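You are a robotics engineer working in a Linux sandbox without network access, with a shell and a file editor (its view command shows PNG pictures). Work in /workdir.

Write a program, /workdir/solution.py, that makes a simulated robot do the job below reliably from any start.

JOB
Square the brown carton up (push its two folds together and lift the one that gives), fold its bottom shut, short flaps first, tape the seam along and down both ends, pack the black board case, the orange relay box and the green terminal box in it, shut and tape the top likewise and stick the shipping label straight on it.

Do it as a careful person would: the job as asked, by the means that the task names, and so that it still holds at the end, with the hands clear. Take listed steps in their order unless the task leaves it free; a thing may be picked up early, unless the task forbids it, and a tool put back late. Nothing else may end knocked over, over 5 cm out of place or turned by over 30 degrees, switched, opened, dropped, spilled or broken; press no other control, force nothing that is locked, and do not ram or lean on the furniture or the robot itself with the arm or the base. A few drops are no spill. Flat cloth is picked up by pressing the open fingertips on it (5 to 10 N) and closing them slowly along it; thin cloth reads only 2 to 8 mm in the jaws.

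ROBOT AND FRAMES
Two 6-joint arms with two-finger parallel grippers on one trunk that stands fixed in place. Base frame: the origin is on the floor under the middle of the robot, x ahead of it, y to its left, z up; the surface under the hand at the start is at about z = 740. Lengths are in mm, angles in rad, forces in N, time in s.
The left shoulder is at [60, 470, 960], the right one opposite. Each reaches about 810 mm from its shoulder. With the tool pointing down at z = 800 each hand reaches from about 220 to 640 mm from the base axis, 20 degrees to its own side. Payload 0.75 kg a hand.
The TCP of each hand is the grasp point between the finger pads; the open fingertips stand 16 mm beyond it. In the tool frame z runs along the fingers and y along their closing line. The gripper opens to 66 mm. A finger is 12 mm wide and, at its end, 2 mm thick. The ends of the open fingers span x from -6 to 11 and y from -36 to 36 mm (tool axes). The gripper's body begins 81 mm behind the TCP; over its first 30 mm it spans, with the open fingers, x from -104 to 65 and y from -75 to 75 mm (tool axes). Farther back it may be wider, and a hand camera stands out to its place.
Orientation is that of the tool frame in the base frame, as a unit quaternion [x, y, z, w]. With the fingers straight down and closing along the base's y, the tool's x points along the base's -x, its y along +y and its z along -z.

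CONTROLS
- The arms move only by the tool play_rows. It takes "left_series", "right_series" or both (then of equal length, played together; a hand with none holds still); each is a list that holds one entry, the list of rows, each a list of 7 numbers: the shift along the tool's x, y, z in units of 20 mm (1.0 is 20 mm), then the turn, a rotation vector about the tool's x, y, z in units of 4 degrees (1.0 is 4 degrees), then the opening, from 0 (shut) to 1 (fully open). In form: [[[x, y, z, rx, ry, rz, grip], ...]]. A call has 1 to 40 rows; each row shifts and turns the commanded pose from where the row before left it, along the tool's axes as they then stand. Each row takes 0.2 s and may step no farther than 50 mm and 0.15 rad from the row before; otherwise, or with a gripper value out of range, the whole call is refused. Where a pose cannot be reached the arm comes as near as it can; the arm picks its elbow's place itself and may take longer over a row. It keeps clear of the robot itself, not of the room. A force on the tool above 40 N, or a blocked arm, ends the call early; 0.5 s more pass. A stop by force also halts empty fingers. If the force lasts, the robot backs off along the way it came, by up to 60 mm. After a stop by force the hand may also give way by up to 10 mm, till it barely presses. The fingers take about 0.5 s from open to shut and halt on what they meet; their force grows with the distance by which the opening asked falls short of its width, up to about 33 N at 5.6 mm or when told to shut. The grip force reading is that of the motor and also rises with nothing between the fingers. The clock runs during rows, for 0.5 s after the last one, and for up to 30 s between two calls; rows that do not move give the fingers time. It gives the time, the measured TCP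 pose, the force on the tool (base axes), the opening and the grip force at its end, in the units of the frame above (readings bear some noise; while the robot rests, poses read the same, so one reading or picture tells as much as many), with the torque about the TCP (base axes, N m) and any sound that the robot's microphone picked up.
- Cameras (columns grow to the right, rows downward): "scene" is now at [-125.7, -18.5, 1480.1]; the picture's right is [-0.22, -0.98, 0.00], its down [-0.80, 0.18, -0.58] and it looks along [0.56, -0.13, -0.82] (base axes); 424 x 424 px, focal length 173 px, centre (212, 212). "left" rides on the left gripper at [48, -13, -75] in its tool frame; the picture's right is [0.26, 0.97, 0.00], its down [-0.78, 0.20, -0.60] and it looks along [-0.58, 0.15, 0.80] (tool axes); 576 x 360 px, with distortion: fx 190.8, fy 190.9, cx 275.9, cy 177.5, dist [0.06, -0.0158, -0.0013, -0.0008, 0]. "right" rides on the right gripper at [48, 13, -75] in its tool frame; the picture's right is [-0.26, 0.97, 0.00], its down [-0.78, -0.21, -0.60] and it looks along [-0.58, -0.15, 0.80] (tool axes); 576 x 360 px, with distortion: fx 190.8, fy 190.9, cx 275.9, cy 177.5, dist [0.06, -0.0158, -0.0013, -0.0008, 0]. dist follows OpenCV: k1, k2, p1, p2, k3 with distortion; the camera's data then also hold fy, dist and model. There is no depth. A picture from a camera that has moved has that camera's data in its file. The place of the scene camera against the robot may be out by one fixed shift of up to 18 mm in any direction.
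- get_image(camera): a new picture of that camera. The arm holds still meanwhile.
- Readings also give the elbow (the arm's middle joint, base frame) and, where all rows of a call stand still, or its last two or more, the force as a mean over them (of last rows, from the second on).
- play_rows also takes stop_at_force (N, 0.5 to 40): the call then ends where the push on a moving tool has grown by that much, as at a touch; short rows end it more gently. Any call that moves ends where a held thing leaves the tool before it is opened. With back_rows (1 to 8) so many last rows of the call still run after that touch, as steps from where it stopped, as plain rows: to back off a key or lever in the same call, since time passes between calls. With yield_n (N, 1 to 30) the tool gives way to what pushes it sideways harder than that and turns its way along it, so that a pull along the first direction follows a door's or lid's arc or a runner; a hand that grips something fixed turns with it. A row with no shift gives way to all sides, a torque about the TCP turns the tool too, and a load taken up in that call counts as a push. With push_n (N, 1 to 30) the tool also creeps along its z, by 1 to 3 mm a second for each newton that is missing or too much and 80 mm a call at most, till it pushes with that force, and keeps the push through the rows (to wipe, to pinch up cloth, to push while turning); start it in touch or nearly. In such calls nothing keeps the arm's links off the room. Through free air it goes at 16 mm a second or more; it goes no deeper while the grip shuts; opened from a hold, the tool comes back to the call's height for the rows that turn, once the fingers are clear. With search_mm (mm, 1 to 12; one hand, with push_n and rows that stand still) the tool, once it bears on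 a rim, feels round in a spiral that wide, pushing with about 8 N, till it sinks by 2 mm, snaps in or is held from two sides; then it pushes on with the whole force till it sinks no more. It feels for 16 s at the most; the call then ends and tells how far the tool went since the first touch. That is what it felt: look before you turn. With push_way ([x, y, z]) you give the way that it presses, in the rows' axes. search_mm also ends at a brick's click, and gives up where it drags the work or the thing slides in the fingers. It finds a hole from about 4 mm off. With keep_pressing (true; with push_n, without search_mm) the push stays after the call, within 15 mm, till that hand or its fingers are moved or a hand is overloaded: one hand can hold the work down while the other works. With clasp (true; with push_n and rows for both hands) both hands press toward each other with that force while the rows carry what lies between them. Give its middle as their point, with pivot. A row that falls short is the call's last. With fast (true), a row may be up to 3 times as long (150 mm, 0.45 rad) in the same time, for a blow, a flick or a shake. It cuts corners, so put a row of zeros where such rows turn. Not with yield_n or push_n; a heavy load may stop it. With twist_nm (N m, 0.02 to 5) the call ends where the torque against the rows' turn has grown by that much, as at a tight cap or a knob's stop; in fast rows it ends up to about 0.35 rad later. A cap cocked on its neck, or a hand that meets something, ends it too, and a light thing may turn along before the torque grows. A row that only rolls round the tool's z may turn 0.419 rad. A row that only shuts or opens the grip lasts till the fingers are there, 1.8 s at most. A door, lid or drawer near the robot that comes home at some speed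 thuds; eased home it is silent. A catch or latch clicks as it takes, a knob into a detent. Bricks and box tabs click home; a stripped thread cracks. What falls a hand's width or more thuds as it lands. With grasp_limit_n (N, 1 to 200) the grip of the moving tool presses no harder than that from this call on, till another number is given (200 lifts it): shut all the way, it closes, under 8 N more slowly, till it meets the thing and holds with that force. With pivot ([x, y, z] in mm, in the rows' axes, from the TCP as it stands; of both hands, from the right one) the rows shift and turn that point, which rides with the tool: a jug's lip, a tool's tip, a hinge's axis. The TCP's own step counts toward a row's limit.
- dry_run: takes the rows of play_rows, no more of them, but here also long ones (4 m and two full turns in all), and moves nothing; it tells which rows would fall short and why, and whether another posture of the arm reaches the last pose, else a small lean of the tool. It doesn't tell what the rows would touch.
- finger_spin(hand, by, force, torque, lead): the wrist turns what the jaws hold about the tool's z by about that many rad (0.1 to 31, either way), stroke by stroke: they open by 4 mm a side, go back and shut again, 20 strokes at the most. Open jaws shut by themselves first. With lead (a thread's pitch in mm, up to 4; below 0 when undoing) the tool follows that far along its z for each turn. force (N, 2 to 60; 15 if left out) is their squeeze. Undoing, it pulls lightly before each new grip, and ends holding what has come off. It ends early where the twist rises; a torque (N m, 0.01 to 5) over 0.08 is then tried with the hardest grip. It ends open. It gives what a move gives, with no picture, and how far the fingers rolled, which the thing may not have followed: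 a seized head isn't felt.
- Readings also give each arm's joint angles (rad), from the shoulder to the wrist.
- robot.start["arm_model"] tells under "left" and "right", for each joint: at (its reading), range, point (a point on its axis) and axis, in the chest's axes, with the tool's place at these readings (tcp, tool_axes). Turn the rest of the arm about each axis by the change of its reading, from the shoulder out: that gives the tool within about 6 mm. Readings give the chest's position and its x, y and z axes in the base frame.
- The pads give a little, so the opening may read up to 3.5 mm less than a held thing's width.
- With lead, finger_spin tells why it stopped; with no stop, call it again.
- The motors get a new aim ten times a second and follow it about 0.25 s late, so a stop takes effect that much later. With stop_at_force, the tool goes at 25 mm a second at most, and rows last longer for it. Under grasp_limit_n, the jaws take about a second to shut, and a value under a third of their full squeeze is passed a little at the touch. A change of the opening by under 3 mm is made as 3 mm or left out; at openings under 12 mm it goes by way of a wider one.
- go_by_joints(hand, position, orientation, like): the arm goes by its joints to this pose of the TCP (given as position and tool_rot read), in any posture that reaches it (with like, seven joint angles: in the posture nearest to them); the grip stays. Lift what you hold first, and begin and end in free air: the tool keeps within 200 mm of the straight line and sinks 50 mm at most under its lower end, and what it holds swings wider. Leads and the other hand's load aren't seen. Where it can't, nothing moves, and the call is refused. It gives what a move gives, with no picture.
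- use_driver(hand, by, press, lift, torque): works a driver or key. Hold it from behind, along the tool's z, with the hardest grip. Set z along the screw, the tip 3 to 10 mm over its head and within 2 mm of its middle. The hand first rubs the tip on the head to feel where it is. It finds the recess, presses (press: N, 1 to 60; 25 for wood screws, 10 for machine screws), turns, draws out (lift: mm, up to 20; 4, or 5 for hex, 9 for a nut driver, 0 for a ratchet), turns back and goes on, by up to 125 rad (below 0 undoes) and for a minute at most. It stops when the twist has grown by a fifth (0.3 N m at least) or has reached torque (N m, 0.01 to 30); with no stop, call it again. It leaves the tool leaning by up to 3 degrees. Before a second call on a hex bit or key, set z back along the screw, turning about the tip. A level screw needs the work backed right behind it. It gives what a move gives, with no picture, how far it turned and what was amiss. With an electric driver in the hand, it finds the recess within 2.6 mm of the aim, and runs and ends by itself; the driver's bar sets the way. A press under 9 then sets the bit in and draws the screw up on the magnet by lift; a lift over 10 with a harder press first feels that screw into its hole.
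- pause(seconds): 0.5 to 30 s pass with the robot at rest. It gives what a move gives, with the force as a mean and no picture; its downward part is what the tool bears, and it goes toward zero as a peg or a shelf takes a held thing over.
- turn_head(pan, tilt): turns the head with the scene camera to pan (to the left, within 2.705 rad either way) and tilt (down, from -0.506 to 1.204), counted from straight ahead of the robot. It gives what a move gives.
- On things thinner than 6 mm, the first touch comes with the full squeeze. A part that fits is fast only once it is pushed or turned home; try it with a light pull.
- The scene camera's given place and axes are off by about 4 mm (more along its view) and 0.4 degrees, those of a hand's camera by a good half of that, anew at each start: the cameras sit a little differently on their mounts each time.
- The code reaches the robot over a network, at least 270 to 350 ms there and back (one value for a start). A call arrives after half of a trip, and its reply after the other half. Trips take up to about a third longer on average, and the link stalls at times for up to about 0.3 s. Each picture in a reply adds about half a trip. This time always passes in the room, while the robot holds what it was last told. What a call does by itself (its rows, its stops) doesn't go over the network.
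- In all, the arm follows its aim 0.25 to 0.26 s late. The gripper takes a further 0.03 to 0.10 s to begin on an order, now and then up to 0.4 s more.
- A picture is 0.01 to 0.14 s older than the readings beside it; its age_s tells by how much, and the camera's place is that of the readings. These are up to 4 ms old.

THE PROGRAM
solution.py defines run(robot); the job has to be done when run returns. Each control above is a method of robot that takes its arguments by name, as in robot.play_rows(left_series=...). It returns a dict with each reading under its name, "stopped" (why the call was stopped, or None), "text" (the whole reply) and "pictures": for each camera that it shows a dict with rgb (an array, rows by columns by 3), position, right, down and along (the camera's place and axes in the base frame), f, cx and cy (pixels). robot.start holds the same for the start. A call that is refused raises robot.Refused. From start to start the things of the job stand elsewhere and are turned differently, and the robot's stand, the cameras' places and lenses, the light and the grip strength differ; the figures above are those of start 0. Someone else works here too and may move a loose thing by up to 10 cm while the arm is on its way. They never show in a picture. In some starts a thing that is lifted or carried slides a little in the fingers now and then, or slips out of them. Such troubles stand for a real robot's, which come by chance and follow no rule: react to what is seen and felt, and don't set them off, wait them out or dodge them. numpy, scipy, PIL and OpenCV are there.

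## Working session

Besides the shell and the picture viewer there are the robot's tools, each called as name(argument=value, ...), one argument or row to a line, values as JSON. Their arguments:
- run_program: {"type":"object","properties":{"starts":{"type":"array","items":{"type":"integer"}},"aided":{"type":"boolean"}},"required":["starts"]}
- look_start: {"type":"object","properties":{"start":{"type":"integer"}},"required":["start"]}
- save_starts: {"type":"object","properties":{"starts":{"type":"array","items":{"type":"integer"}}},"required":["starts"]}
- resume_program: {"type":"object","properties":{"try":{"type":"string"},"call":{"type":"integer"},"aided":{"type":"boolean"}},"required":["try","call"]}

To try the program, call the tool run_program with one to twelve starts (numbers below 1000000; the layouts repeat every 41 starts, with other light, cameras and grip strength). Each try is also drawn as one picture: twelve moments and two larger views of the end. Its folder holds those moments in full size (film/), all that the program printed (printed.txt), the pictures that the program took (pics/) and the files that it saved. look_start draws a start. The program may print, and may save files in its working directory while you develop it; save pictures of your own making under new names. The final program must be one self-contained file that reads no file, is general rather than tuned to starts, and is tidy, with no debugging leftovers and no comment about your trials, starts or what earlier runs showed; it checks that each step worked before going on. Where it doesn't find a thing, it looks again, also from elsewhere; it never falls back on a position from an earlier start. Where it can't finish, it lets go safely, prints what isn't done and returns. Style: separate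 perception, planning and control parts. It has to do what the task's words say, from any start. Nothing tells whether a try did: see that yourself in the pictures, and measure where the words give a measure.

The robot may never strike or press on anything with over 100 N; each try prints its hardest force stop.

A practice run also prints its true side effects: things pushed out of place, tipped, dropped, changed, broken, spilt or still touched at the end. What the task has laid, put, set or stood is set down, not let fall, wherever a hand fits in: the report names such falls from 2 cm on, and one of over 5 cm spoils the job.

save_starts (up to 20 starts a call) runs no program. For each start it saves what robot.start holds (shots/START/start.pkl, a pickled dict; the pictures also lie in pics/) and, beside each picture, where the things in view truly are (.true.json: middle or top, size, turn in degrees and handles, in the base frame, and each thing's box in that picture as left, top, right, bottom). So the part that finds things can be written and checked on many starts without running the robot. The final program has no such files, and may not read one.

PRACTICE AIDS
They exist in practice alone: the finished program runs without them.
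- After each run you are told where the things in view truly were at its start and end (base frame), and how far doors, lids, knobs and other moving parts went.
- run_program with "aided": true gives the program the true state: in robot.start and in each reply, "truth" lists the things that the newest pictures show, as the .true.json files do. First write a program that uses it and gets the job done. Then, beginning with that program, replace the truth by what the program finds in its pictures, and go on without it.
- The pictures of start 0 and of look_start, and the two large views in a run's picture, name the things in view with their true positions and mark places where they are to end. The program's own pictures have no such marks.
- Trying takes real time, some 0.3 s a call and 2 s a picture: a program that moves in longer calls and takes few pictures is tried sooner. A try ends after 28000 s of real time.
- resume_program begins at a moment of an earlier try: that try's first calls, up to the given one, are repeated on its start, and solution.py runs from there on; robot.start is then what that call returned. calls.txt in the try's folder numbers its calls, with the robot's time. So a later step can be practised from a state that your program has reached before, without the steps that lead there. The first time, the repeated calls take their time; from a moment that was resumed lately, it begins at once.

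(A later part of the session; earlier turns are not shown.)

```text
truly, at the end (base frame, mm): brown carton middle [419.0, -171.0, 742.0], turned -72.0 degrees; black board case middle [463.0, 256.0, 753.0], turned 63.0 degrees; orange relay box middle [381.0, 151.0, 757.0], turned -60.0 degrees; green terminal box middle [501.0, 108.0, 755.0], turned -76.0 degrees; shipping label middle [612.0, 157.0, 815.0], turned -77.0 degrees; brown carton back wall middle [423.0, -181.0, 895.0], turned to 94.2 degrees (shut 90.0, open 0.0); brown carton back bottom flap middle [341.0, -208.0, 895.0], turned to 0.0 degrees (shut 90.0, open 0.0); brown carton back top flap middle [505.0, -155.0, 895.0], turned to 0.0 degrees (shut 90.0, open 0.0); brown carton right wall middle [456.0, -283.0, 818.0], turned to 85.8 degrees (shut 90.0, open 0.0); brown carton right bottom flap middle [377.0, -308.0, 818.0], turned to -0.0 degrees (shut 90.0, open 0.0); brown carton right top flap middle [534.0, -257.0, 818.0], turned to -0.0 degrees (shut 90.0, open 0.0); brown carton left wall middle [387.0, -70.0, 819.0], turned to 85.8 degrees (shut 90.0, open 0.0); brown carton front bottom flap middle [337.0, -198.0, 742.0], turned to 0.1 degrees (shut 90.0, open 0.0); brown carton front top flap middle [502.0, -145.0, 742.0], turned to 0.2 degrees (shut 90.0, open 0.0); brown carton left bottom flap middle [308.0, -96.0, 819.0], turned to 0.0 degrees (shut 90.0, open 0.0); brown carton left top flap middle [465.0, -45.0, 819.0], turned to 0.0 degrees (shut 90.0, open 0.0)
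truly, parts that move: brown carton back wall turns from 90 (shut) to 0 (open) degrees: 178 at the start, 45 to 178 on the way, 94.2 at the end; brown carton back bottom flap turns from 90 (shut) to 0 (open) degrees: 0 at the start, 0 to 0 on the way, 0 at the end; brown carton back top flap turns from 90 (shut) to 0 (open) degrees: 0 at the start, 0 to 0 on the way, 0 at the end; brown carton left wall turns from 90 (shut) to 0 (open) degrees: 2 at the start, 2 to 135.1 on the way, 85.8 at the end; brown carton front bottom flap turns from 90 (shut) to 0 (open) degrees: 0 at the start, 0 to 0.1 on the way, 0.1 at the end; brown carton front top flap turns from 90 (shut) to 0 (open) degrees: 0 at the start, 0 to 0.2 on the way, 0.2 at the end; brown carton left bottom flap turns from 90 (shut) to 0 (open) degrees: 0 at the start, 0 to 0 on the way, 0 at the end; brown carton left top flap turns from 90 (shut) to 0 (open) degrees: 0 at the start, 0 to 0 on the way, 0 at the end

start 45: the program ran to its end; ended at 404 s after 163 calls; force stops 0; side effects: none; picture: runs/091_start45/film.png
truly, at the start (base frame, mm): black board case middle [394.0, 218.0, 753.0], turned -117.0 degrees; brown carton inside top [454.0, -114.0, 818.0], turned -99.0 degrees; orange relay box middle [318.0, -19.0, 757.0], turned 74.0 degrees; green terminal box middle [378.0, 93.0, 755.0], turned -177.0 degrees; shipping label middle [510.0, 86.0, 815.0], turned -101.0 degrees; label feeder middle [536.0, 81.0, 777.0], turned -101.0 degrees; brown carton left bottom flap middle [420.0, -73.0, 748.0], turned to 0.0 degrees (shut 90.0, open 0.0); brown carton back bottom flap middle [386.0, -255.0, 751.0], turned to 0.0 degrees (shut 90.0, open 0.0); brown carton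 front bottom flap middle [411.0, -107.0, 742.0], turned to 0.0 degrees (shut 90.0, open 0.0); brown carton left wall middle [502.0, -87.0, 748.0], turned to 2.0 degrees (shut 90.0, open 0.0); brown carton back wall middle [471.0, -269.0, 751.0], turned to 178.0 degrees (shut 90.0, open 0.0); brown carton left top flap middle [583.0, -100.0, 748.0], turned to 0.0 degrees (shut 90.0, open 0.0); brown carton back top flap middle [556.0, -283.0, 751.0], turned to 0.0 degrees (shut 90.0, open 0.0); brown carton front top flap middle [581.0, -135.0, 742.0], turned to 0.0 degrees (shut 90.0, open 0.0)
truly, at the end (base frame, mm): brown carton middle [427.0, -229.0, 742.0], turned -70.0 degrees; black board case middle [394.0, 218.0, 753.0], turned -117.0 degrees; brown carton inside top [388.0, -244.0, 818.0], turned -70.0 degrees; orange relay box middle [297.0, 149.0, 757.0], turned 30.0 degrees; green terminal box middle [378.0, 93.0, 755.0], turned -177.0 degrees; shipping label middle [510.0, 86.0, 815.0], turned -101.0 degrees; brown carton back wall middle [430.0, -239.0, 895.0], turned to 93.9 degrees (shut 90.0, open 0.0); brown carton back top flap middle [512.0, -209.0, 895.0], turned to 0.0 degrees (shut 90.0, open 0.0); brown carton right wall middle [467.0, -339.0, 818.0], turned to 86.1 degrees (shut 90.0, open 0.0); brown carton back bottom flap middle [349.0, -268.0, 895.0], turned to 0.0 degrees (shut 90.0, open 0.0); brown carton right top flap middle [544.0, -311.0, 818.0], turned to 0.1 degrees (shut 90.0, open 0.0); brown carton right bottom flap middle [389.0, -367.0, 818.0], turned to 0.1 degrees (shut 90.0, open 0.0); brown carton left wall middle [391.0, -129.0, 819.0], turned to 86.1 degrees (shut 90.0, open 0.0); brown carton front bottom flap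 middle [346.0, -259.0, 742.0], turned to 0.1 degrees (shut 90.0, open 0.0); brown carton left top flap middle [469.0, -101.0, 819.0], turned to 0.0 degrees (shut 90.0, open 0.0); brown carton left bottom flap middle [313.0, -157.0, 819.0], turned to 0.3 degrees (shut 90.0, open 0.0)
truly, parts that move: brown carton left bottom flap turns from 90 (shut) to 0 (open) degrees: 0 at the start, 0 to 0.7 on the way, 0.3 at the end; brown carton back bottom flap turns from 90 (shut) to 0 (open) degrees: 0 at the start, 0 to 0 on the way, 0 at the end; brown carton front bottom flap turns from 90 (shut) to 0 (open) degrees: 0 at the start, -0.2 to 0.1 on the way, 0.1 at the end; brown carton left wall turns from 90 (shut) to 0 (open) degrees: 2 at the start, 2 to 135.1 on the way, 86.1 at the end; brown carton back wall turns from 90 (shut) to 0 (open) degrees: 178 at the start, 45 to 178 on the way, 93.9 at the end; brown carton left top flap turns from 90 (shut) to 0 (open) degrees: 0 at the start, 0 to 0 on the way, 0 at the end; brown carton back top flap turns from 90 (shut) to 0 (open) degrees: 0 at the start, 0 to 0 on the way, 0 at the end; brown carton front top flap turns from 90 (shut) to 0 (open) degrees: 0 at the start, 0 to 0 on the way, 0 at the end

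start 47: the program ran to its end; ended at 329 s after 133 calls; force stops 0; side effects: none; picture: runs/091_start47/film.png
truly, at the start (base frame, mm): brown carton middle [429.0, -152.0, 742.0], turned -63.0 degrees; black board case middle [420.0, 177.0, 753.0], turned 167.0 degrees; brown carton inside top [391.0, -171.0, 818.0], turned -63.0 degrees; orange relay box middle [321.0, 63.0, 757.0], turned -115.0 degrees; green terminal box middle [423.0, 57.0, 755.0], turned -67.0 degrees; shipping label middle [560.0, 103.0, 815.0], turned -99.0 degrees; brown carton left bottom flap middle [339.0, -158.0, 748.0], turned to 0.0 degrees (shut 90.0, open 0.0); brown carton front bottom flap middle [352.0, -191.0, 742.0], turned to 0.0 degrees (shut 90.0, open 0.0); brown carton left wall middle [413.0, -120.0, 748.0], turned to 2.0 degrees (shut 90.0, open 0.0); brown carton back bottom flap middle [419.0, -325.0, 751.0], turned to 0.0 degrees (shut 90.0, open 0.0); brown carton back wall middle [496.0, -285.0, 751.0], turned to 178.0 degrees (shut 90.0, open 0.0); brown carton left top flap middle [486.0, -83.0, 748.0], turned to 0.0 degrees (shut 90.0, open 0.0); brown carton front top flap middle [505.0, -113.0, 742.0], turned to 0.0 degrees (shut 90.0, open 0.0); brown carton back top flap middle [573.0, -246.0, 751.0], turned to 0.0 degrees (shut 90.0, open 0.0); blue tape gun middle [451.0, -501.0, 769.0], turned -10.0 degrees; label feeder middle [586.0, 99.0, 777.0], turned -99.0 degrees
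truly, at the end (base frame, mm): brown carton middle [426.0, -176.0, 742.0], turned -71.0 degrees; black board case middle [420.0, 177.0, 753.0], turned 167.0 degrees; orange relay box middle [303.0, 150.0, 757.0], turned -149.0 degrees; green terminal box middle [423.0, 57.0, 755.0], turned -67.0 degrees; shipping label middle [560.0, 103.0, 815.0], turned -99.0 degrees; brown carton back wall middle [429.0, -185.0, 895.0], turned to 93.4 degrees (shut 90.0, open 0.0); brown carton back bottom flap middle [347.0, -212.0, 895.0], turned to 0.0 degrees (shut 90.0, open 0.0); brown carton back top flap middle [510.0, -157.0, 895.0], turned to 0.0 degrees (shut 90.0, open 0.0); brown carton right wall middle [463.0, -287.0, 818.0], turned to 86.6 degrees (shut 90.0, open 0.0); brown carton right bottom flap middle [385.0, -313.0, 818.0], turned to 0.1 degrees (shut 90.0, open 0.0); brown carton right top flap middle [541.0, -260.0, 818.0], turned to -0.0 degrees (shut 90.0, open 0.0); brown carton left wall middle [391.0, -75.0, 819.0], turned to 86.6 degrees (shut 90.0, open 0.0); brown carton front bottom flap middle [344.0, -204.0, 742.0], turned to 0.1 degrees (shut 90.0, open 0.0); brown carton front top flap middle [508.0, -149.0, 742.0], turned to 0.2 degrees (shut 90.0, open 0.0); brown carton left bottom flap middle [313.0, -101.0, 819.0], turned to 0.0 degrees (shut 90.0, open 0.0); brown carton left top flap middle [469.0, -48.0, 819.0], turned to 0.0 degrees (shut 90.0, open 0.0)
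truly, parts that move: brown carton left bottom flap turns from 90 (shut) to 0 (open) degrees: 0 at the start, 0 to 0 on the way, 0 at the end; brown carton front bottom flap turns from 90 (shut) to 0 (open) degrees: 0 at the start, 0 to 0.1 on the way, 0.1 at the end; brown carton left wall turns from 90 (shut) to 0 (open) degrees: 2 at the start, 2 to 135.1 on the way, 86.6 at the end; brown carton back bottom flap turns from 90 (shut) to 0 (open) degrees: 0 at the start, 0 to 0 on the way, 0 at the end; brown carton back wall turns from 90 (shut) to 0 (open) degrees: 178 at the start, 45 to 178 on the way, 93.4 at the end; brown carton left top flap turns from 90 (shut) to 0 (open) degrees: 0 at the start, 0 to 0 on the way, 0 at the end; brown carton front top flap turns from 90 (shut) to 0 (open) degrees: 0 at the start, 0 to 0.2 on the way, 0.2 at the end; brown carton back top flap turns from 90 (shut) to 0 (open) degrees: 0 at the start, 0 to 0 on the way, 0 at the end

start 48: the program ran to its end; ended at 272 s after 109 calls; force stops 0; side effects: none; picture: runs/091_start48/film.png
truly, at the start (base frame, mm): brown carton middle [399.0, -81.0, 742.0], turned -76.0 degrees; black board case middle [317.0, 337.0, 753.0], turned 176.0 degrees; brown carton inside top [358.0, -91.0, 818.0], turned -76.0 degrees; orange relay box middle [457.0, 278.0, 757.0], turned -7.0 degrees; green terminal box middle [439.0, 171.0, 755.0], turned 124.0 degrees; shipping label middle [572.0, 174.0, 815.0], turned -93.0 degrees; brown carton left bottom flap middle [310.0, -67.0, 748.0], turned to 0.0 degrees (shut 90.0, open 0.0); brown carton front bottom flap middle [315.0, -102.0, 742.0], turned to 0.0 degrees (shut 90.0, open 0.0); brown carton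 left wall middle [390.0, -47.0, 748.0], turned to 2.0 degrees (shut 90.0, open 0.0); label feeder middle [598.0, 173.0, 777.0], turned -93.0 degrees; brown carton left top flap middle [470.0, -27.0, 748.0], turned to 0.0 degrees (shut 90.0, open 0.0); brown carton back bottom flap middle [351.0, -247.0, 751.0], turned to 0.0 degrees (shut 90.0, open 0.0); brown carton front top flap middle [483.0, -60.0, 742.0], turned to 0.0 degrees (shut 90.0, open 0.0); brown carton back wall middle [435.0, -227.0, 751.0], turned to 178.0 degrees (shut 90.0, open 0.0); brown carton back top flap middle [519.0, -206.0, 751.0], turned to 0.0 degrees (shut 90.0, open 0.0)
truly, at the end (base frame, mm): brown carton middle [415.0, -162.0, 742.0], turned -74.0 degrees; black board case middle [317.0, 337.0, 753.0], turned 176.0 degrees; brown carton inside top [374.0, -174.0, 818.0], turned -74.0 degrees; orange relay box middle [457.0, 278.0, 757.0], turned -7.0 degrees; green terminal box middle [439.0, 171.0, 755.0], turned 124.0 degrees; shipping label middle [572.0, 174.0, 815.0], turned -93.0 degrees; brown carton back wall middle [417.0, -172.0, 895.0], turned to 93.9 degrees (shut 90.0, open 0.0); brown carton back top flap middle [500.0, -148.0, 895.0], turned to 0.0 degrees (shut 90.0, open 0.0); brown carton right wall middle [447.0, -275.0, 818.0], turned to 86.1 degrees (shut 90.0, open 0.0); brown carton back bottom flap middle [334.0, -196.0, 895.0], turned to 0.0 degrees (shut 90.0, open 0.0); brown carton right top flap middle [526.0, -252.0, 818.0], turned to -0.0 degrees (shut 90.0, open 0.0); brown carton right bottom flap middle [368.0, -297.0, 818.0], turned to -0.0 degrees (shut 90.0, open 0.0); brown carton left wall middle [385.0, -60.0, 819.0], turned to 86.1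 degrees (shut 90.0, open 0.0); brown carton front bottom flap middle [332.0, -186.0, 742.0], turned to 0.1 degrees (shut 90.0, open 0.0); brown carton left top flap middle [464.0, -37.0, 819.0], turned to 0.0 degrees (shut 90.0, open 0.0); brown carton left bottom flap middle [306.0, -82.0, 819.0], turned to 0.0 degrees (shut 90.0, open 0.0)
truly, parts that move: brown carton left bottom flap turns from 90 (shut) to 0 (open) degrees: 0 at the start, 0 to 0 on the way, 0 at the end; brown carton front bottom flap turns from 90 (shut) to 0 (open) degrees: 0 at the start, 0 to 0.1 on the way, 0.1 at the end; brown carton left wall turns from 90 (shut) to 0 (open) degrees: 2 at the start, 2 to 135 on the way, 86.1 at the end; brown carton left top flap turns from 90 (shut) to 0 (open) degrees: 0 at the start, 0 to 0 on the way, 0 at the end; brown carton back bottom flap turns from 90 (shut) to 0 (open) degrees: 0 at the start, 0 to 0 on the way, 0 at the end; brown carton front top flap turns from 90 (shut) to 0 (open) degrees: 0 at the start, 0 to 0 on the way, 0 at the end; brown carton back wall turns from 90 (shut) to 0 (open) degrees: 178 at the start, 45 to 178 on the way, 93.9 at the end; brown carton back top flap turns from 90 (shut) to 0 (open) degrees: 0 at the start, 0 to 0 on the way, 0 at the end

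start 49: the program ran to its end; ended at 433 s after 164 calls; force stops 0; side effects: none; picture: runs/091_start49/film.png
truly, at the start (base frame, mm): black board case middle [417.0, 14.0, 753.0], turned -42.0 degrees; brown carton inside top [424.0, -265.0, 818.0], turned -83.0 degrees; orange relay box middle [564.0, 131.0, 757.0], turned 112.0 degrees; green terminal box middle [342.0, -122.0, 755.0], turned -112.0 degrees; shipping label middle [577.0, 1.0, 815.0], turned -87.0 degrees; brown carton back bottom flap middle [398.0, -419.0, 751.0], turned to 0.0 degrees (shut 90.0, open 0.0); brown carton back wall middle [483.0, -409.0, 751.0], turned to 178.0 degrees (shut 90.0, open 0.0); brown carton front bottom flap middle [380.0, -270.0, 742.0], turned to 0.0 degrees (shut 90.0, open 0.0); brown carton left bottom flap middle [380.0, -235.0, 748.0], turned to 0.0 degrees (shut 90.0, open 0.0); brown carton left wall middle [462.0, -226.0, 748.0], turned to 2.0 degrees (shut 90.0, open 0.0); brown carton back top flap middle [569.0, -400.0, 751.0], turned to 0.0 degrees (shut 90.0, open 0.0); brown carton front top flap middle [552.0, -251.0, 742.0], turned to 0.0 degrees (shut 90.0, open 0.0); brown carton left top flap middle [544.0, -216.0, 748.0], turned to 0.0 degrees (shut 90.0, open 0.0); blue tape gun middle [541.0, -595.0, 769.0], turned -17.0 degrees
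truly, at the end (base frame, mm): brown carton middle [434.0, -237.0, 742.0], turned -76.0 degrees; black board case middle [436.0, 50.0, 753.0], turned -60.0 degrees; orange relay box middle [564.0, 131.0, 757.0], turned 112.0 degrees; green terminal box middle [339.0, 108.0, 755.0], turned 0.0 degrees; shipping label middle [577.0, 1.0, 815.0], turned -87.0 degrees; brown carton back wall middle [437.0, -247.0, 895.0], turned to 94.3 degrees (shut 90.0, open 0.0); brown carton back top flap middle [520.0, -226.0, 895.0], turned to 0.3 degrees (shut 90.0, open 0.0); brown carton right wall middle [462.0, -351.0, 818.0], turned to 85.7 degrees (shut 90.0, open 0.0); brown carton back bottom flap middle [353.0, -268.0, 895.0], turned to 0.0 degrees (shut 90.0, open 0.0); brown carton right top flap middle [542.0, -330.0, 818.0], turned to 0.1 degrees (shut 90.0, open 0.0); brown carton right bottom flap middle [382.0, -370.0, 818.0], turned to -0.0 degrees (shut 90.0, open 0.0); brown carton left wall middle [408.0, -133.0, 819.0], turned to 85.7 degrees (shut 90.0, open 0.0); brown carton front top flap middle [518.0, -216.0, 742.0], turned to 0.2 degrees (shut 90.0, open 0.0); brown carton front bottom flap middle [350.0, -257.0, 742.0], turned to 0.1 degrees (shut 90.0, open 0.0); brown carton left top flap middle [488.0, -114.0, 819.0], turned to 0.0 degrees (shut 90.0, open 0.0); brown carton left bottom flap middle [328.0, -154.0, 819.0], turned to 0.2 degrees (shut 90.0, open 0.0)
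truly, parts that move: brown carton back bottom flap turns from 90 (shut) to 0 (open) degrees: 0 at the start, 0 to 0 on the way, 0 at the end; brown carton back wall turns from 90 (shut) to 0 (open) degrees: 178 at the start, 45 to 178 on the way, 94.3 at the end; brown carton front bottom flap turns from 90 (shut) to 0 (open) degrees: 0 at the start, -0.2 to 0.1 on the way, 0.1 at the end; brown carton left bottom flap turns from 90 (shut) to 0 (open) degrees: 0 at the start, 0 to 0.5 on the way, 0.2 at the end; brown carton left wall turns from 90 (shut) to 0 (open) degrees: 2 at the start, 2 to 135 on the way, 85.7 at the end; brown carton back top flap turns from 90 (shut) to 0 (open) degrees: 0 at the start, 0 to 0.3 on the way, 0.3 at the end; brown carton front top flap turns from 90 (shut) to 0 (open) degrees: 0 at the start, 0 to 0.2 on the way, 0.2 at the end; brown carton left top flap turns from 90 (shut) to 0 (open) degrees: 0 at the start, 0 to 0 on the way, 0 at the end

start 51: the program ran to its end; ended at 300 s after 115 calls; force stops 0; side effects: none; picture: runs/091_start51/film.png
truly, at the start (base frame, mm): brown carton middle [425.0, -135.0, 742.0], turned -90.0 degrees; black board case middle [344.0, 220.0, 753.0], turned 153.0 degrees; brown carton inside top [383.0, -135.0, 818.0], turned -90.0 degrees; orange relay box middle [414.0, 97.0, 757.0], turned 161.0 degrees; green terminal box middle [513.0, 223.0, 755.0], turned 39.0 degrees; shipping label middle [535.0, 110.0, 815.0], turned -90.0 degrees; brown carton left bottom flap middle [343.0, -100.0, 748.0], turned to 0.0 degrees (shut 90.0, open 0.0); brown carton front bottom flap middle [339.0, -135.0, 742.0], turned to 0.0 degrees (shut 90.0, open 0.0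); brown carton left wall middle [425.0, -100.0, 748.0], turned to 2.0 degrees (shut 90.0, open 0.0); brown carton back bottom flap middle [339.0, -285.0, 751.0], turned to 0.0 degrees (shut 90.0, open 0.0); brown carton left top flap middle [507.0, -100.0, 748.0], turned to 0.0 degrees (shut 90.0, open 0.0); brown carton front top flap middle [511.0, -135.0, 742.0], turned to 0.0 degrees (shut 90.0, open 0.0); brown carton back wall middle [425.0, -285.0, 751.0], turned to 178.0 degrees (shut 90.0, open 0.0); label feeder middle [561.0, 110.0, 777.0], turned -90.0 degrees; brown carton back top flap middle [511.0, -285.0, 751.0], turned to 0.0 degrees (shut 90.0, open 0.0)
truly, at the end (base frame, mm): brown carton middle [412.0, -181.0, 742.0], turned -71.0 degrees; black board case middle [344.0, 220.0, 753.0], turned 153.0 degrees; brown carton inside top [373.0, -195.0, 818.0], turned -71.0 degrees; orange relay box middle [414.0, 97.0, 757.0], turned 161.0 degrees; green terminal box middle [513.0, 223.0, 755.0], turned 39.0 degrees; shipping label middle [535.0, 110.0, 815.0], turned -90.0 degrees; brown carton back wall middle [416.0, -190.0, 895.0], turned to 93.7 degrees (shut 90.0, open 0.0); brown carton back top flap middle [497.0, -162.0, 895.0], turned to 0.0 degrees (shut 90.0, open 0.0); brown carton right wall middle [451.0, -291.0, 818.0], turned to 86.3 degrees (shut 90.0, open 0.0); brown carton back bottom flap middle [334.0, -218.0, 895.0], turned to 0.0 degrees (shut 90.0, open 0.0); brown carton right top flap middle [528.0, -264.0, 818.0], turned to 0.1 degrees (shut 90.0, open 0.0); brown carton right bottom flap middle [373.0, -318.0, 818.0], turned to 0.1 degrees (shut 90.0, open 0.0); brown carton left wall middle [377.0, -80.0, 819.0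], turned to 86.3 degrees (shut 90.0, open 0.0); brown carton front top flap middle [494.0, -153.0, 742.0], turned to 0.2 degrees (shut 90.0, open 0.0); brown carton front bottom flap middle [331.0, -209.0, 742.0], turned to 0.3 degrees (shut 90.0, open 0.0); brown carton left top flap middle [455.0, -53.0, 819.0], turned to 0.4 degrees (shut 90.0, open 0.0)
truly, parts that move: brown carton left bottom flap turns from 90 (shut) to 0 (open) degrees: 0 at the start, 0 to 0 on the way, 0 at the end; brown carton front bottom flap turns from 90 (shut) to 0 (open) degrees: 0 at the start, 0 to 0.4 on the way, 0.3 at the end; brown carton left wall turns from 90 (shut) to 0 (open) degrees: 2 at the start, 2 to 135 on the way, 86.3 at the end; brown carton back bottom flap turns from 90 (shut) to 0 (open) degrees: 0 at the start, 0 to 0 on the way, 0 at the end; brown carton left top flap turns from 90 (shut) to 0 (open) degrees: 0 at the start, 0 to 0.4 on the way, 0.4 at the end; brown carton front top flap turns from 90 (shut) to 0 (open) degrees: 0 at the start, 0 to 0.2 on the way, 0.2 at the end; brown carton back wall turns from 90 (shut) to 0 (open) degrees: 178 at the start, 45 to 178 on the way, 93.7 at the end; brown carton back top flap turns from 90 (shut) to 0 (open) degrees: 0 at the start, 0 to 0 on the way, 0 at the end

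start 53: the program ran to its end; ended at 351 s after 142 calls; force stops 0; side effects: none; picture: runs/091_start53/film.png
truly, at the start (base frame, mm): brown carton middle [466.0, -225.0, 742.0], turned -75.0 degrees; black board case middle [519.0, 188.0, 753.0], turned -25.0 degrees; brown carton inside top [425.0, -236.0, 818.0], turned -75.0 degrees; orange relay box middle [328.0, 73.0, 757.0], turned -80.0 degrees; green terminal box middle [420.0, 10.0, 755.0], turned -35.0 degrees; shipping label middle [541.0, 44.0, 815.0], turned -76.0 degrees; brown carton back bottom flap middle [421.0, -392.0, 751.0], turned to 0.0 degrees (shut 90.0, open 0.0); brown carton front bottom flap middle [382.0, -247.0, 742.0], turned to 0.0 degrees (shut 90.0, open 0.0); brown carton back wall middle [504.0, -370.0, 751.0], turned to 178.0 degrees (shut 90.0, open 0.0); brown carton left bottom flap middle [377.0, -212.0, 748.0], turned to 0.0 degrees (shut 90.0, open 0.0); brown carton left wall middle [457.0, -191.0, 748.0], turned to 2.0 degrees (shut 90.0, open 0.0); brown carton back top flap middle [587.0, -348.0, 751.0], turned to 0.0 degrees (shut 90.0, open 0.0); brown carton front top flap middle [549.0, -203.0, 742.0], turned to 0.0 degrees (shut 90.0, open 0.0); brown carton left top flap middle [536.0, -170.0, 748.0], turned to 0.0 degrees (shut 90.0, open 0.0); label feeder middle [566.0, 50.0, 777.0], turned -76.0 degrees; blue tape gun middle [479.0, -563.0, 769.0], turned 20.0 degrees
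truly, at the end (base frame, mm): brown carton middle [431.0, -237.0, 742.0], turned -75.0 degrees; black board case middle [519.0, 188.0, 753.0], turned -25.0 degrees; orange relay box middle [364.0, 109.0, 757.0], turned -60.0 degrees; green terminal box middle [445.0, 129.0, 755.0], turned 30.0 degrees; shipping label middle [541.0, 44.0, 815.0], turned -76.0 degrees; brown carton back wall middle [434.0, -247.0, 895.0], turned to 94.1 degrees (shut 90.0, open 0.0); brown carton back top flap middle [517.0, -225.0, 895.0], turned to 0.0 degrees (shut 90.0, open 0.0); brown carton back bottom flap middle [350.0, -269.0, 895.0], turned to 0.0 degrees (shut 90.0, open 0.0); brown carton right wall middle [461.0, -350.0, 818.0], turned to 85.9 degrees (shut 90.0, open 0.0); brown carton right top flap middle [541.0, -329.0, 818.0], turned to -0.0 degrees (shut 90.0, open 0.0); brown carton right bottom flap middle [381.0, -371.0, 818.0], turned to -0.0 degrees (shut 90.0, open 0.0); brown carton left wall middle [404.0, -134.0, 819.0], turned to 85.9 degrees (shut 90.0, open 0.0); brown carton front top flap middle [515.0, -215.0, 742.0], turned to 0.2 degrees (shut 90.0, open 0.0); brown carton front bottom flap middle [348.0, -259.0, 742.0], turned to 0.1 degrees (shut 90.0, open 0.0); brown carton left top flap middle [484.0, -113.0, 819.0], turned to 0.0 degrees (shut 90.0, open 0.0); brown carton left bottom flap middle [324.0, -155.0, 819.0], turned to 0.0 degrees (shut 90.0, open 0.0)
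truly, parts that move: brown carton back bottom flap turns from 90 (shut) to 0 (open) degrees: 0 at the start, 0 to 0 on the way, 0 at the end; brown carton front bottom flap turns from 90 (shut) to 0 (open) degrees: 0 at the start, 0 to 0.1 on the way, 0.1 at the end; brown carton back wall turns from 90 (shut) to 0 (open) degrees: 178 at the start, 45 to 178 on the way, 94.1 at the end; brown carton left bottom flap turns from 90 (shut) to 0 (open) degrees: 0 at the start, 0 to 0 on the way, 0 at the end; brown carton left wall turns from 90 (shut) to 0 (open) degrees: 2 at the start, 2 to 135.1 on the way, 85.9 at the end; brown carton back top flap turns from 90 (shut) to 0 (open) degrees: 0 at the start, 0 to 0 on the way, 0 at the end; brown carton front top flap turns from 90 (shut) to 0 (open) degrees: 0 at the start, 0 to 0.2 on the way, 0.2 at the end; brown carton left top flap turns from 90 (shut) to 0 (open) degrees: 0 at the start, 0 to 0 on the way, 0 at the end
```

```bash
cd /workdir && cp /tmp/solution_090.py solution.py && wc solution.py && diff -rq src /tmp/src_090; ./tr 91 2>/dev/null | cut -c1-220 | head -60
```

```text
  2706  17025 138695 solution.py
35 FAIL 298 s 
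42 FAIL 394 s 
43 FAIL 325 s 
45 FAIL 403 s 
47 FAIL 329 s 
48 FAIL 272 s 
49 FAIL 432 s 
51 FAIL 299 s 
53 FAIL 350 s 
158 FAIL 541 s @2#125,160 stopped in row 7 (right hand): the force on the tool [push_folds < square_up]; @2#191 the carton does not give [push_folds < square_up]
199 FAIL 301 s 
240 FAIL 375 s @2#115 the carton does not give [push_folds < square_up]
```

```bash
cd /workdir && ./lg 91_158 60 231 2>/dev/null | grep -v "auto pic" | cut -c1-200 | head -220
```

```text
14:04:50
== 091_start158
#60 scene
*60 thing green(403 -20 180) err(-10 -2 4) s0.90 f0.53
#61 L(401 -19 830) e(-1 2 -1)0
#62 L(401 -22 832) e(-0 -1 1)0
#63 L(400 -17 827) e(-1 3 -4)1
#64 L(403 -24 836) e(1 -3 5)1
#65 left
*65 closely green(405 -24 176) err(-8 -6 -0) f0.99
#66 L(405 -31 843) e(2 -7 12)2
#67 L(403 -27 798) e(0 -3 4)1
#68 L(402 -22 792) e(-1 2 -2)1
#69 L(405 -24 796) e(2 -1 2)0
#70 L(403 -25 796) e(0 -2 2)1
#71 L(403 -25 767) e(-0 -1 1)1
#72 L(403 -24 767) e(-0 -1 1)1 g45.2
#73 L(403 -26 819) e(-0 -2 3)1 F(3 -7 -6) g45.2 |green (413 -21 807) y176 t0
#74 L(497 130 815) e(-1 0 -1)0 g45.2 |green (505 137 803) y-180 t1
#75 L(497 130 778) e(-0 -0 0)0 g45.2 |green (506 136 766) y-180 t1
#76 L(498 130 768) e(-0 -0 2)0 g45.2 |green (506 137 755) y-179 t1
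#77 L(498 130 768) e(-0 0 2)0
#78 L(496 130 831) e(-2 0 -0)0
#79 L(323 495 1269) e(-1 -2 2)0
#80 scene
*80 thing green(495 130 0) err(-11 -7 -1) s0.93 f0.47
#81 L(323 495 1268) e(-1 -1 1)0
#82 L(384 -81 829) e(-3 1 -1)1
#83 R(314 -489 1263) e(-2 0 4)1
#84 R(412 -426 835) e(1 -1 2)0
#85 L(386 -82 829) e(-1 0 -1)0 R(410 -425 831) e(-1 1 -2)0
#86 R(412 -425 833) e(0 0 -0)0
#87 scene
*87 carton ly (336 -177 -94) a2 (0 0 -0 -0) err(-11 -3 -1 0) a2 f0.68 s0.66 f0.69
#88 L(389 -82 760) e(2 -0 -0)0 F(-3 6 12) R(413 -426 764) e(1 -0 1)1 F(-3 0 20)
#89 L(391 -90 761) e(-14 -9 1)1 F(-8 6 11) R(551 -391 763) e(-1 0 1)0 F(-14 -4 15) |carton (388 -195 743) y-69 t1
#90 L(406 -80 833) e(2 1 3)0 R(551 -390 832) e(-1 2 -1)0 |carton (391 -194 742) y-70 t0
#91 L(324 497 1267) e(-0 0 -1)1
#92 R(324 -496 1267) e(-0 0 -1)0
#93 scene
*93 carton ly (382 -198 -70) a1 (0 0 -0 -0) f0.99
#94 scene
*94 thing tape(438 -647 0) s0.93 f0.92
#95 scene
*95 thing green(495 130 0) err(-11 -7 -1) s0.93 f0.47
#96 scene
*96 thing orange(295 118 -5) err(-6 -4 0) s0.91 f0.86
#97 scene
*97 thing black(417 100 91) err(-9 -5 0) s0.93 f0.47
#98 L(336 -72 824) e(-1 -1 0)0
#99 R(323 -496 1269) e(-1 0 1)0
#100 R(473 -441 843) e(-0 2 -1)0
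#101 L(338 -70 825) e(0 1 1)1 R(473 -443 846) e(-0 0 2)1
#102 R(475 -443 844) e(1 -1 -0)0
#103 R(474 -442 845) e(0 0 1)0
#104 scene
*104 carton ly (382 -198 -70) a1 (0 0 -0 -0) err(-9 -4 -2 0) a2 f0.98
#105 L(338 -69 824) e(-0 2 1)1 R(473 -442 845) e(-1 1 1)0
#106 L(340 -70 763) e(1 3 -2)0 R(471 -435 785) e(0 -0 2)0
#107 L(339 -74 766) e(0 -0 0)0 R(469 -434 782) e(-1 0 -2)0
#108 R(471 -434 785) e(1 0 2)0
#109 R(471 -435 782) e(1 -0 -1)1
#110 L(337 -75 752) e(-2 -0 -2)1 F(-8 13 11) R(469 -436 770) e(-1 -2 -1)1 F(-1 -3 12)
#111 R(469 -430 773) e(-0 -1 -2)0
#112 R(467 -429 775) e(-2 0 -0)0
#113 R(468 -428 775) e(-1 1 0)0
#114 R(470 -430 774) e(1 -1 -1)0
#115 L(341 -82 753) e(-2 1 -1)0 F(-7 11 7) R(469 -424 775) e(3 -2 -0)1
#116 L(340 -83 752) e(-2 -0 -2)1 F(-9 18 2) R(468 -416 774) e(1 6 -0)1 F(12 -15 -5) |carton (388 -194 742) y-69 t0
#117 L(339 -84 753) e(-3 -2 -1)1 F(-9 18 2) R(465 -416 793) e(-1 5 -1)1 F(9 -15 -5) |carton (387 -194 747) y-70 t3
#118 L(339 -85 753) e(-3 -2 -1)1 F(-6 13 1) R(466 -414 811) e(1 3 -1)1 F(14 -12 -5) |carton (387 -194 753) y-69 t6
#119 L(343 -96 759) e(-2 -4 5)1 F(-7 12 3) R(461 -398 846) e(-2 14 -2)2 F(4 -2 -6) |carton (390 -203 774) y-69 t15
#120 L(351 -113 757) e(-1 -2 3)0 F(-8 14 4) R(451 -373 901) e(-0 7 -2)1 F(11 1 -3) |carton (394 -212 795) y-70 t28
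#121 L(353 -122 754) e(-3 -1 1)1 F(-7 16 4) R(438 -336 925) e(8 -12 1)2 F(13 -7 6) |carton (391 -213 808) y-70 t37
!#122 R(438 -327 937) e(12 -16 19)17 F(-0 0 3) |carton (389 -204 817) y-70 t44 stopped in row 7 (right hand): the force on the tool passed its limit
! at play:1922 < move:1945 < perform:2126 < push_folds:2448 < square_up:2427
! Trouble: a move ended early: stopped in row 7 (right hand): the force on the tool passed its limit at 60 N (the readings are from after the stop); the commanded pose is now the measured one
#126 R(443 -339 998) e(4 -2 2)1
#127 L(340 -84 803) e(-0 2 2)0
#128 R(323 -499 1268) e(-1 -2 0)1 |carton (386 -199 742) y-71 t0
#129 J R(315 -496 1262) e(-9 0 -5)3
#130 L(328 494 1275) e(4 -2 8)1
@2 square the carton up (#130, 322 s, cpu 27)
#131 scene
*131 carton ly (377 -203 -71) a0 (0 0 -0 -0) f0.98 f0.98 f0.98 f0.51 f0.50 f0.98 f0.39 f0.37
#132 scene
*132 carton ly (377 -203 -71) a0 (0 0 -0 -0) f0.98
#133 scene
*133 thing tape(438 -647 1) s0.93 f0.93
#134 scene
*134 thing green(495 130 0) err(-11 -7 -1) s0.93 f0.47
#135 scene
*135 thing orange(295 118 -5) err(-6 -4 0) s0.91 f0.86
#136 scene
*136 thing black(417 100 91) err(-9 -5 0) s0.93 f0.47
#137 L(337 -75 829) e(3 -0 6)0
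#138 R(465 -449 844) e(0 0 -0)0
#139 L(333 -72 820) e(-1 3 -4)1
#140 L(333 -75 826) e(-1 -0 2)0
#141 L(333 -74 823) e(-1 1 -1)0
#142 scene
*142 carton ly (377 -203 -71) a0 (0 0 -0 -0) err(-9 -4 -3 -0) a2 f0.99
#143 L(333 -75 822) e(-1 0 -2)0 R(464 -449 842) e(-0 1 -2)0
#144 L(334 -77 764) e(-2 1 -2)0 R(462 -442 783) e(1 -2 -0)0
#145 L(335 -77 764) e(-0 1 -2)0 R(461 -440 784) e(-0 0 0)0
#146 L(336 -78 767) e(0 -1 2)1
#147 L(338 -77 766) e(2 0 -0)0
#148 L(337 -77 752) e(1 3 -1)1 F(-6 11 11) R(460 -440 771) e(-2 1 -0)0 F(-1 -0 12)
#149 R(460 -435 775) e(0 1 -0)1
#150 L(340 -85 753) e(1 3 -1)0 F(-8 10 6) R(457 -427 775) e(0 1 -1)0
#151 L(336 -89 753) e(-3 -1 -1)1 F(-7 15 3) R(458 -422 776) e(1 7 0)1 F(15 -17 -6) |carton (382 -198 742) y-70 t0
#152 L(335 -89 752) e(-4 -2 -1)0 F(-5 12 3) R(456 -422 795) e(-0 6 0)1 F(14 -15 -6) |carton (381 -199 748) y-70 t3
#153 L(336 -89 752) e(-3 -1 -2)0 F(-4 11 2) R(455 -420 813) e(-0 4 0)1 F(14 -13 -5) |carton (381 -198 753) y-70 t6
#154 L(339 -101 759) e(-3 -5 6)1 F(-8 14 3) R(450 -402 847) e(-4 17 -2)2 F(3 -2 -6) |carton (384 -208 775) y-70 t15
#155 L(347 -117 755) e(-2 -2 1)1 F(-8 13 3) R(439 -378 902) e(-4 8 -2)1 F(10 0 -4) |carton (387 -217 794) y-70 t28
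#156 L(349 -125 754) e(-3 -0 0)0 F(-8 17 6) R(427 -343 924) e(4 -13 -0)1 F(13 -8 5) |carton (386 -217 807) y-71 t37
!#157 R(429 -336 934) e(10 -19 16)17 F(-1 -0 3) |carton (385 -209 816) y-71 t43 stopped in row 7 (right hand): the force on the tool passed its limit
! at play:1922 < move:1945 < perform:2126 < push_folds:2448 < square_up:2427
! Trouble: a move ended early: stopped in row 7 (right hand): the force on the tool passed its limit at 56 N (the readings are from after the stop); the commanded pose is now the measured one
#161 R(428 -345 996) e(-1 1 3)0
#162 L(338 -89 802) e(1 1 2)0
#163 R(321 -498 1269) e(-3 -2 1)1 |carton (381 -202 742) y-72 t0
#164 J R(313 -498 1264) e(-11 -1 -4)2
#165 L(332 492 1281) e(7 -5 14)2
@2 square the carton up (#165, 393 s, cpu 32)
#166 scene
*166 carton ly (371 -206 -72) a1 (0 0 -0 -0) f0.98 f0.98 f0.98 f0.51 f0.50 f0.98 f0.39 f0.36
#167 scene
*167 carton ly (371 -206 -72) a1 (0 0 -0 -0) f0.98
#168 scene
*168 thing tape(438 -647 1) s0.93 f0.93
#169 scene
*169 thing green(495 130 0) err(-11 -7 -1) s0.93 f0.47
#170 scene
*170 thing orange(295 118 -5) err(-6 -4 0) s0.91 f0.88
#171 scene
*171 thing black(417 100 91) err(-9 -5 0) s0.93 f0.47
#172 L(336 -74 829) e(4 3 5)1
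#173 R(455 -454 845) e(1 -0 1)0
#174 L(329 -74 820) e(-2 3 -4)1
#175 L(330 -76 822) e(-2 1 -2)0
#176 L(331 -78 824) e(-0 -0 0)0
#177 scene
*177 carton ly (372 -206 -72) a1 (0 0 -0 -0) err(-9 -4 -2 0) a2 f0.99
#178 L(332 -78 825) e(1 -0 1)0 R(454 -454 844) e(-0 0 -0)0
#179 L(334 -78 768) e(1 2 2)0 R(452 -447 782) e(0 -1 -1)1
#180 L(332 -80 765) e(-1 0 -1)0 R(450 -444 782) e(-2 1 -1)1
#181 R(453 -444 785) e(1 1 2)1
#182 R(453 -446 785) e(1 -0 1)1
#183 L(333 -80 752) e(-0 2 -1)1 F(-9 14 12) R(451 -446 771) e(-1 -1 -0)0 F(-5 0 9)
#184 R(452 -441 775) e(1 -1 -0)0
#185 L(336 -87 753) e(0 2 -1)0 F(-6 14 10) R(449 -433 777) e(1 -1 1)0
#186 L(333 -91 753) e(-3 -2 -1)0 F(-8 18 4) R(448 -428 777) e(-0 5 2)0 F(9 -15 -4) |carton (377 -202 742) y-71 t0
#187 L(333 -91 753) e(-3 -2 -1)0 F(-7 16 5) R(445 -428 794) e(-2 4 -1)1 F(11 -16 -6) |carton (376 -202 747) y-71 t3
#188 L(333 -91 753) e(-3 -2 -1)0 F(-7 15 4) R(444 -427 812) e(-2 1 -1)1 F(14 -13 -4) |carton (375 -202 753) y-72 t6
#189 L(336 -98 753) e(-3 1 -1)0 F(-10 21 5) R(447 -427 850) e(2 -4 1)1 F(6 -9 -5) |carton (379 -207 764) y-71 t12
#190 L(332 -93 752) e(-4 -3 -2)0 F(4 -2 -9) R(448 -430 776) e(-0 3 0)1 F(-3 -14 5) |carton (377 -204 742) y-71 t0
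#191 L(333 -83 755) e(-0 -3 1)0 R(451 -445 775) e(-0 0 -0)1
! at push_folds:2447 < square_up:2427
! Trouble: the carton does not give
#192 R(461 -473 827) e(-0 1 -0)0
#193 L(323 -52 805) e(1 -5 3)0
#194 R(324 -497 1266) e(-0 -1 -2)0
#195 L(332 491 1283) e(8 -6 15)2
@2 square the carton up (#195, 460 s, cpu 36)
#196 scene
*196 carton ly (366 -206 -71) a1 (0 0 -0 -0) f0.97 f0.97 f0.97 f0.50 f0.50 f0.97 f0.37 f0.35
#197 scene
*197 carton ly (366 -206 -71) a1 (0 0 -0 -0) f0.97
#198 scene
*198 thing tape(438 -647 0) s0.93 f0.93
#199 scene
*199 thing green(495 130 0) err(-11 -7 -1) s0.93 f0.47
#200 scene
*200 thing orange(295 118 -5) err(-6 -4 0) s0.91 f0.86
#201 scene
*201 thing black(417 100 91) err(-9 -5 0) s0.93 f0.47
#202 L(328 -76 830) e(4 2 6)1
#203 R(455 -451 845) e(0 0 0)0
#204 L(323 -75 822) e(-1 3 -2)1
#205 L(322 -76 821) e(-2 2 -2)1
#206 L(325 -78 824) e(1 -0 0)0
#207 scene
*207 carton ly (367 -206 -71) a1 (0 0 -0 -0) err(-9 -4 -2 -0) a2 f0.98
#208 L(325 -78 824) e(1 -1 1)0 R(454 -451 844) e(0 1 -0)0
#209 L(325 -79 766) e(0 2 0)0 R(451 -443 782) e(-0 1 -1)0
#210 L(326 -80 766) e(0 -0 -0)0
#211 R(451 -444 783) e(-1 -1 -0)1
#212 L(326 -80 752) e(0 2 -1)0 F(-7 14 12) R(451 -446 771) e(-0 -2 -1)1 F(-6 -1 9)
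#213 R(451 -441 777) e(1 -2 0)1
#214 R(448 -438 777) e(-1 1 1)0
#215 R(451 -440 775) e(1 -1 -1)0
#216 R(450 -438 777) e(0 0 1)0
#217 L(329 -87 753) e(0 3 -1)1 F(-7 12 8) R(448 -430 778) e(1 1 2)0
#218 L(323 -92 753) e(-5 -2 -1)2 F(-8 17 4) R(447 -424 778) e(0 7 2)1 F(15 -16 -5) |carton (371 -201 742) y-69 t0
#219 L(322 -92 753) e(-6 -2 -1)2 F(-8 15 4) R(444 -424 796) e(-2 6 0)1 F(8 -14 -5) Lw=9
#220 L(326 -90 752) e(-2 -0 -2)0 F(-8 14 2) R(444 -420 814) e(-2 6 0)1 F(10 -12 -4) Lw=16
#221 L(330 -100 755) e(-2 -1 1)1 F(-8 17 4) R(442 -416 850) e(-2 6 -0)1 F(3 -5 -6) |carton (376 -210 743) y-70 t1 Lw=31
#222 L(336 -118 753) e(-2 0 -1)1 F(-8 17 4) R(430 -386 906) e(-2 3 1)1 F(12 -2 -2) |carton (383 -229 744) y-71 t1 Lw=59
#223 L(340 -128 752) e(-2 0 -2)1 F(-8 15 4) R(411 -330 924) e(-1 2 -1)0 F(13 -1 1) |carton (386 -240 743) y-71 t1 Lw=88
#224 R(406 -317 916) e(-3 3 -4)1 F(-4 -6 14)
#225 L(326 -82 765) e(1 -2 3)1 R(396 -288 913) e(-2 2 -4)1 F(-4 -1 12) Lw=100
#226 L(301 -12 960) e(3 -7 7)1
#227 R(370 -215 871) e(-1 -2 -2)1 F(-8 -8 15) |carton (385 -245 742) y-72 t0 Lw=135
#228 R(407 -314 932) e(0 1 1)0 Lw=85
#229 R(418 -347 966) e(-0 1 2)0
#230 L(333 492 1281) e(9 -5 14)2
#231 scene
*231 carton ly (375 -249 -72) a85 (0 0 -0 0) err(-10 -3 -0 -0) a85 f0.92 f0.41 f0.50 f0.93 f0.94 f0.51 f0.62 f0.93
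@3 stand it bottom up (#231, 541 s, cpu 41)
! exit
@end (#231, 541 s, cpu 41)
```

```bash
cd /workdir && grep -n "def square_up" -A 95 src/job.py | cut -c1-200
```

```text
266:    def square_up(self):
267-        def planner(carton):
268-            if carton.angle < 10 and not self.layout.suits(carton):
269-                raise Trouble("the flat carton has been moved")
270-            return Squaring(carton).plan()
271-
272-        if self.find_lying(self.world.carton).angle < 10:
273-            self.drag()
274-        if self.world.carton.angle < 76:
275-            self.aim_at_carton(planner)
276-            self.hands.perform(Squaring(self.world.carton).feeling())
277-            self.push_folds(Squaring(self.world.carton, self.right.miss[2] + self.fold_rise))
278-            self.hands.park("left")
279-            self.find_lying(squared(self.world.carton))
280-        if abs(self.world.carton.angle - 90) > 14:
281-            raise Trouble(f"the carton's corner stands at {self.world.carton.angle:.0f} degrees")
282-
283-    def push_folds(self, squaring):
284-        def excess():
285-            """How much farther apart than planned the hands are."""
286-            return self.left.pose.gap(self.right.pose)[0] - self.left.target.gap(self.right.target)[0]
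287-
288-        self.hands.perform(squaring.gripping())
289-        before = excess()
290-        if before < -20:
291-            self.fold_rise = max(self.fold_rise - 1.5, -1)
292-            raise Trouble("a fingertip has missed its fold")
293-        self.hands.perform(squaring.opening())
294-        if not -20 < excess() - before < 7:
295-            self.fold_rise = min(self.fold_rise + 1.2, 4.5)
296-            self.hands.perform(squaring.giving_up())
297-            raise Trouble("the carton does not give")
298-        self.hands.perform(squaring.finishing())
299-
300-    def stand_up(self):
301-        carton = self.world.carton
302-        standing = carton.but(place=self.layout.work, stance=BOTTOM_UP)
303-        if self.find_carton(carton, standing).stance == LYING:
304-            self.hands.perform(self.aim_at_carton(lambda lying: plan_standing(lying, standing)))
305-            if self.find_carton(standing, carton).stance == LYING:
306-                raise Trouble("the carton still lies")
307-
308-    def bring_carton(self, place, *pinch):
309-        """Bring the standing carton to a place by its back flap; it is left held with that pinch."""
310-        taken = pinch
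311-        for _ in range(7):
312-            carton = self.find_carton()
313-            goal = carton.but(place=place)
314-            if not self.right.holds(BOARD):
315-                taken = choose_pinch(carton, goal, pinch)
316-                self.hands.perform(self.aim_at_carton(lambda carton: plan_pinching(carton, *taken)))
317-            elif not carton.pose.near(goal.pose, 12, 4):
318-                self.hands.perform(plan_shifting(carton, self.right.target, goal))
319-                self.world.carton = goal
320-            elif taken != pinch:
321-                self.hands.back_off("right")
322-            else:
323-                return carton
324-        raise Trouble("the carton does not come to its place")
325-
326-    def shut(self):
327-        """Fold the upper flaps in, the short ones first; the left hand is left pressing the long ones down."""
328-        def folded(**flaps):
329-            upper = dict(zip(("front", "right", "back", "left"), self.world.carton.upper)) | flaps
330-            return self.find_carton(self.world.carton.but(angle=90, upper=tuple(upper.values())), give=2)
331-
332-        if self.find_flaps().upper[BACK] > 35:
333-            return self.hold_shut()
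334-        pinch = (25, 52, 1) if self.world.carton.stance == BOTTOM_UP else (20, 45, -1)
335-        self.fold_left_flap(self.bring_carton(self.layout.work, *pinch))
336-        self.hands.run(plan_right_flap(folded(left=92, back=0), self.left.target))
337-        self.fold_front_flap(folded(right=80, back=34))
338-        self.hands.run(plan_back_flap(folded(front=90, right=90, back=15)))
339-        self.hands.back_off("right", 90)
340-        folded(back=90)
341-        self.check_shut()
342-
343-    def fold_left_flap(self, held):
344-        carton, plan = pulled_square(held), plan_straddling(held, self.right.target)
345-        self.hands.approach(plan + plan_left_flap(carton))
346-        self.hands.perform(plan[1:])
347-        self.hands.perform(plan_left_flap(carton, self.left.miss @ carton.pose.R[:, 1]))
348-        self.hands.back_off("right", 50)
349-
350-    def fold_front_flap(self, carton):
351-        """If the flap meets the edge of a short one, the hands are pushed apart; pushing on would wedge a finger."""
352-        plan = plan_front_flap(carton, self.left.target)
353-        self.hands.approach(plan)
354-        self.hands.perform(plan[1:3])
355-        if carton.stance == BOTTOM_UP and (self.left.miss - self.right.miss) @ carton.pose.R[:, 1] > 3:
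356-            raise Trouble("the front flap jams")
357-        self.hands.perform(plan[3:])
358-        if not self.gap_covered():
359-            raise Trouble("the front flap is not down")
360-
361-    def carry(self, place):
```

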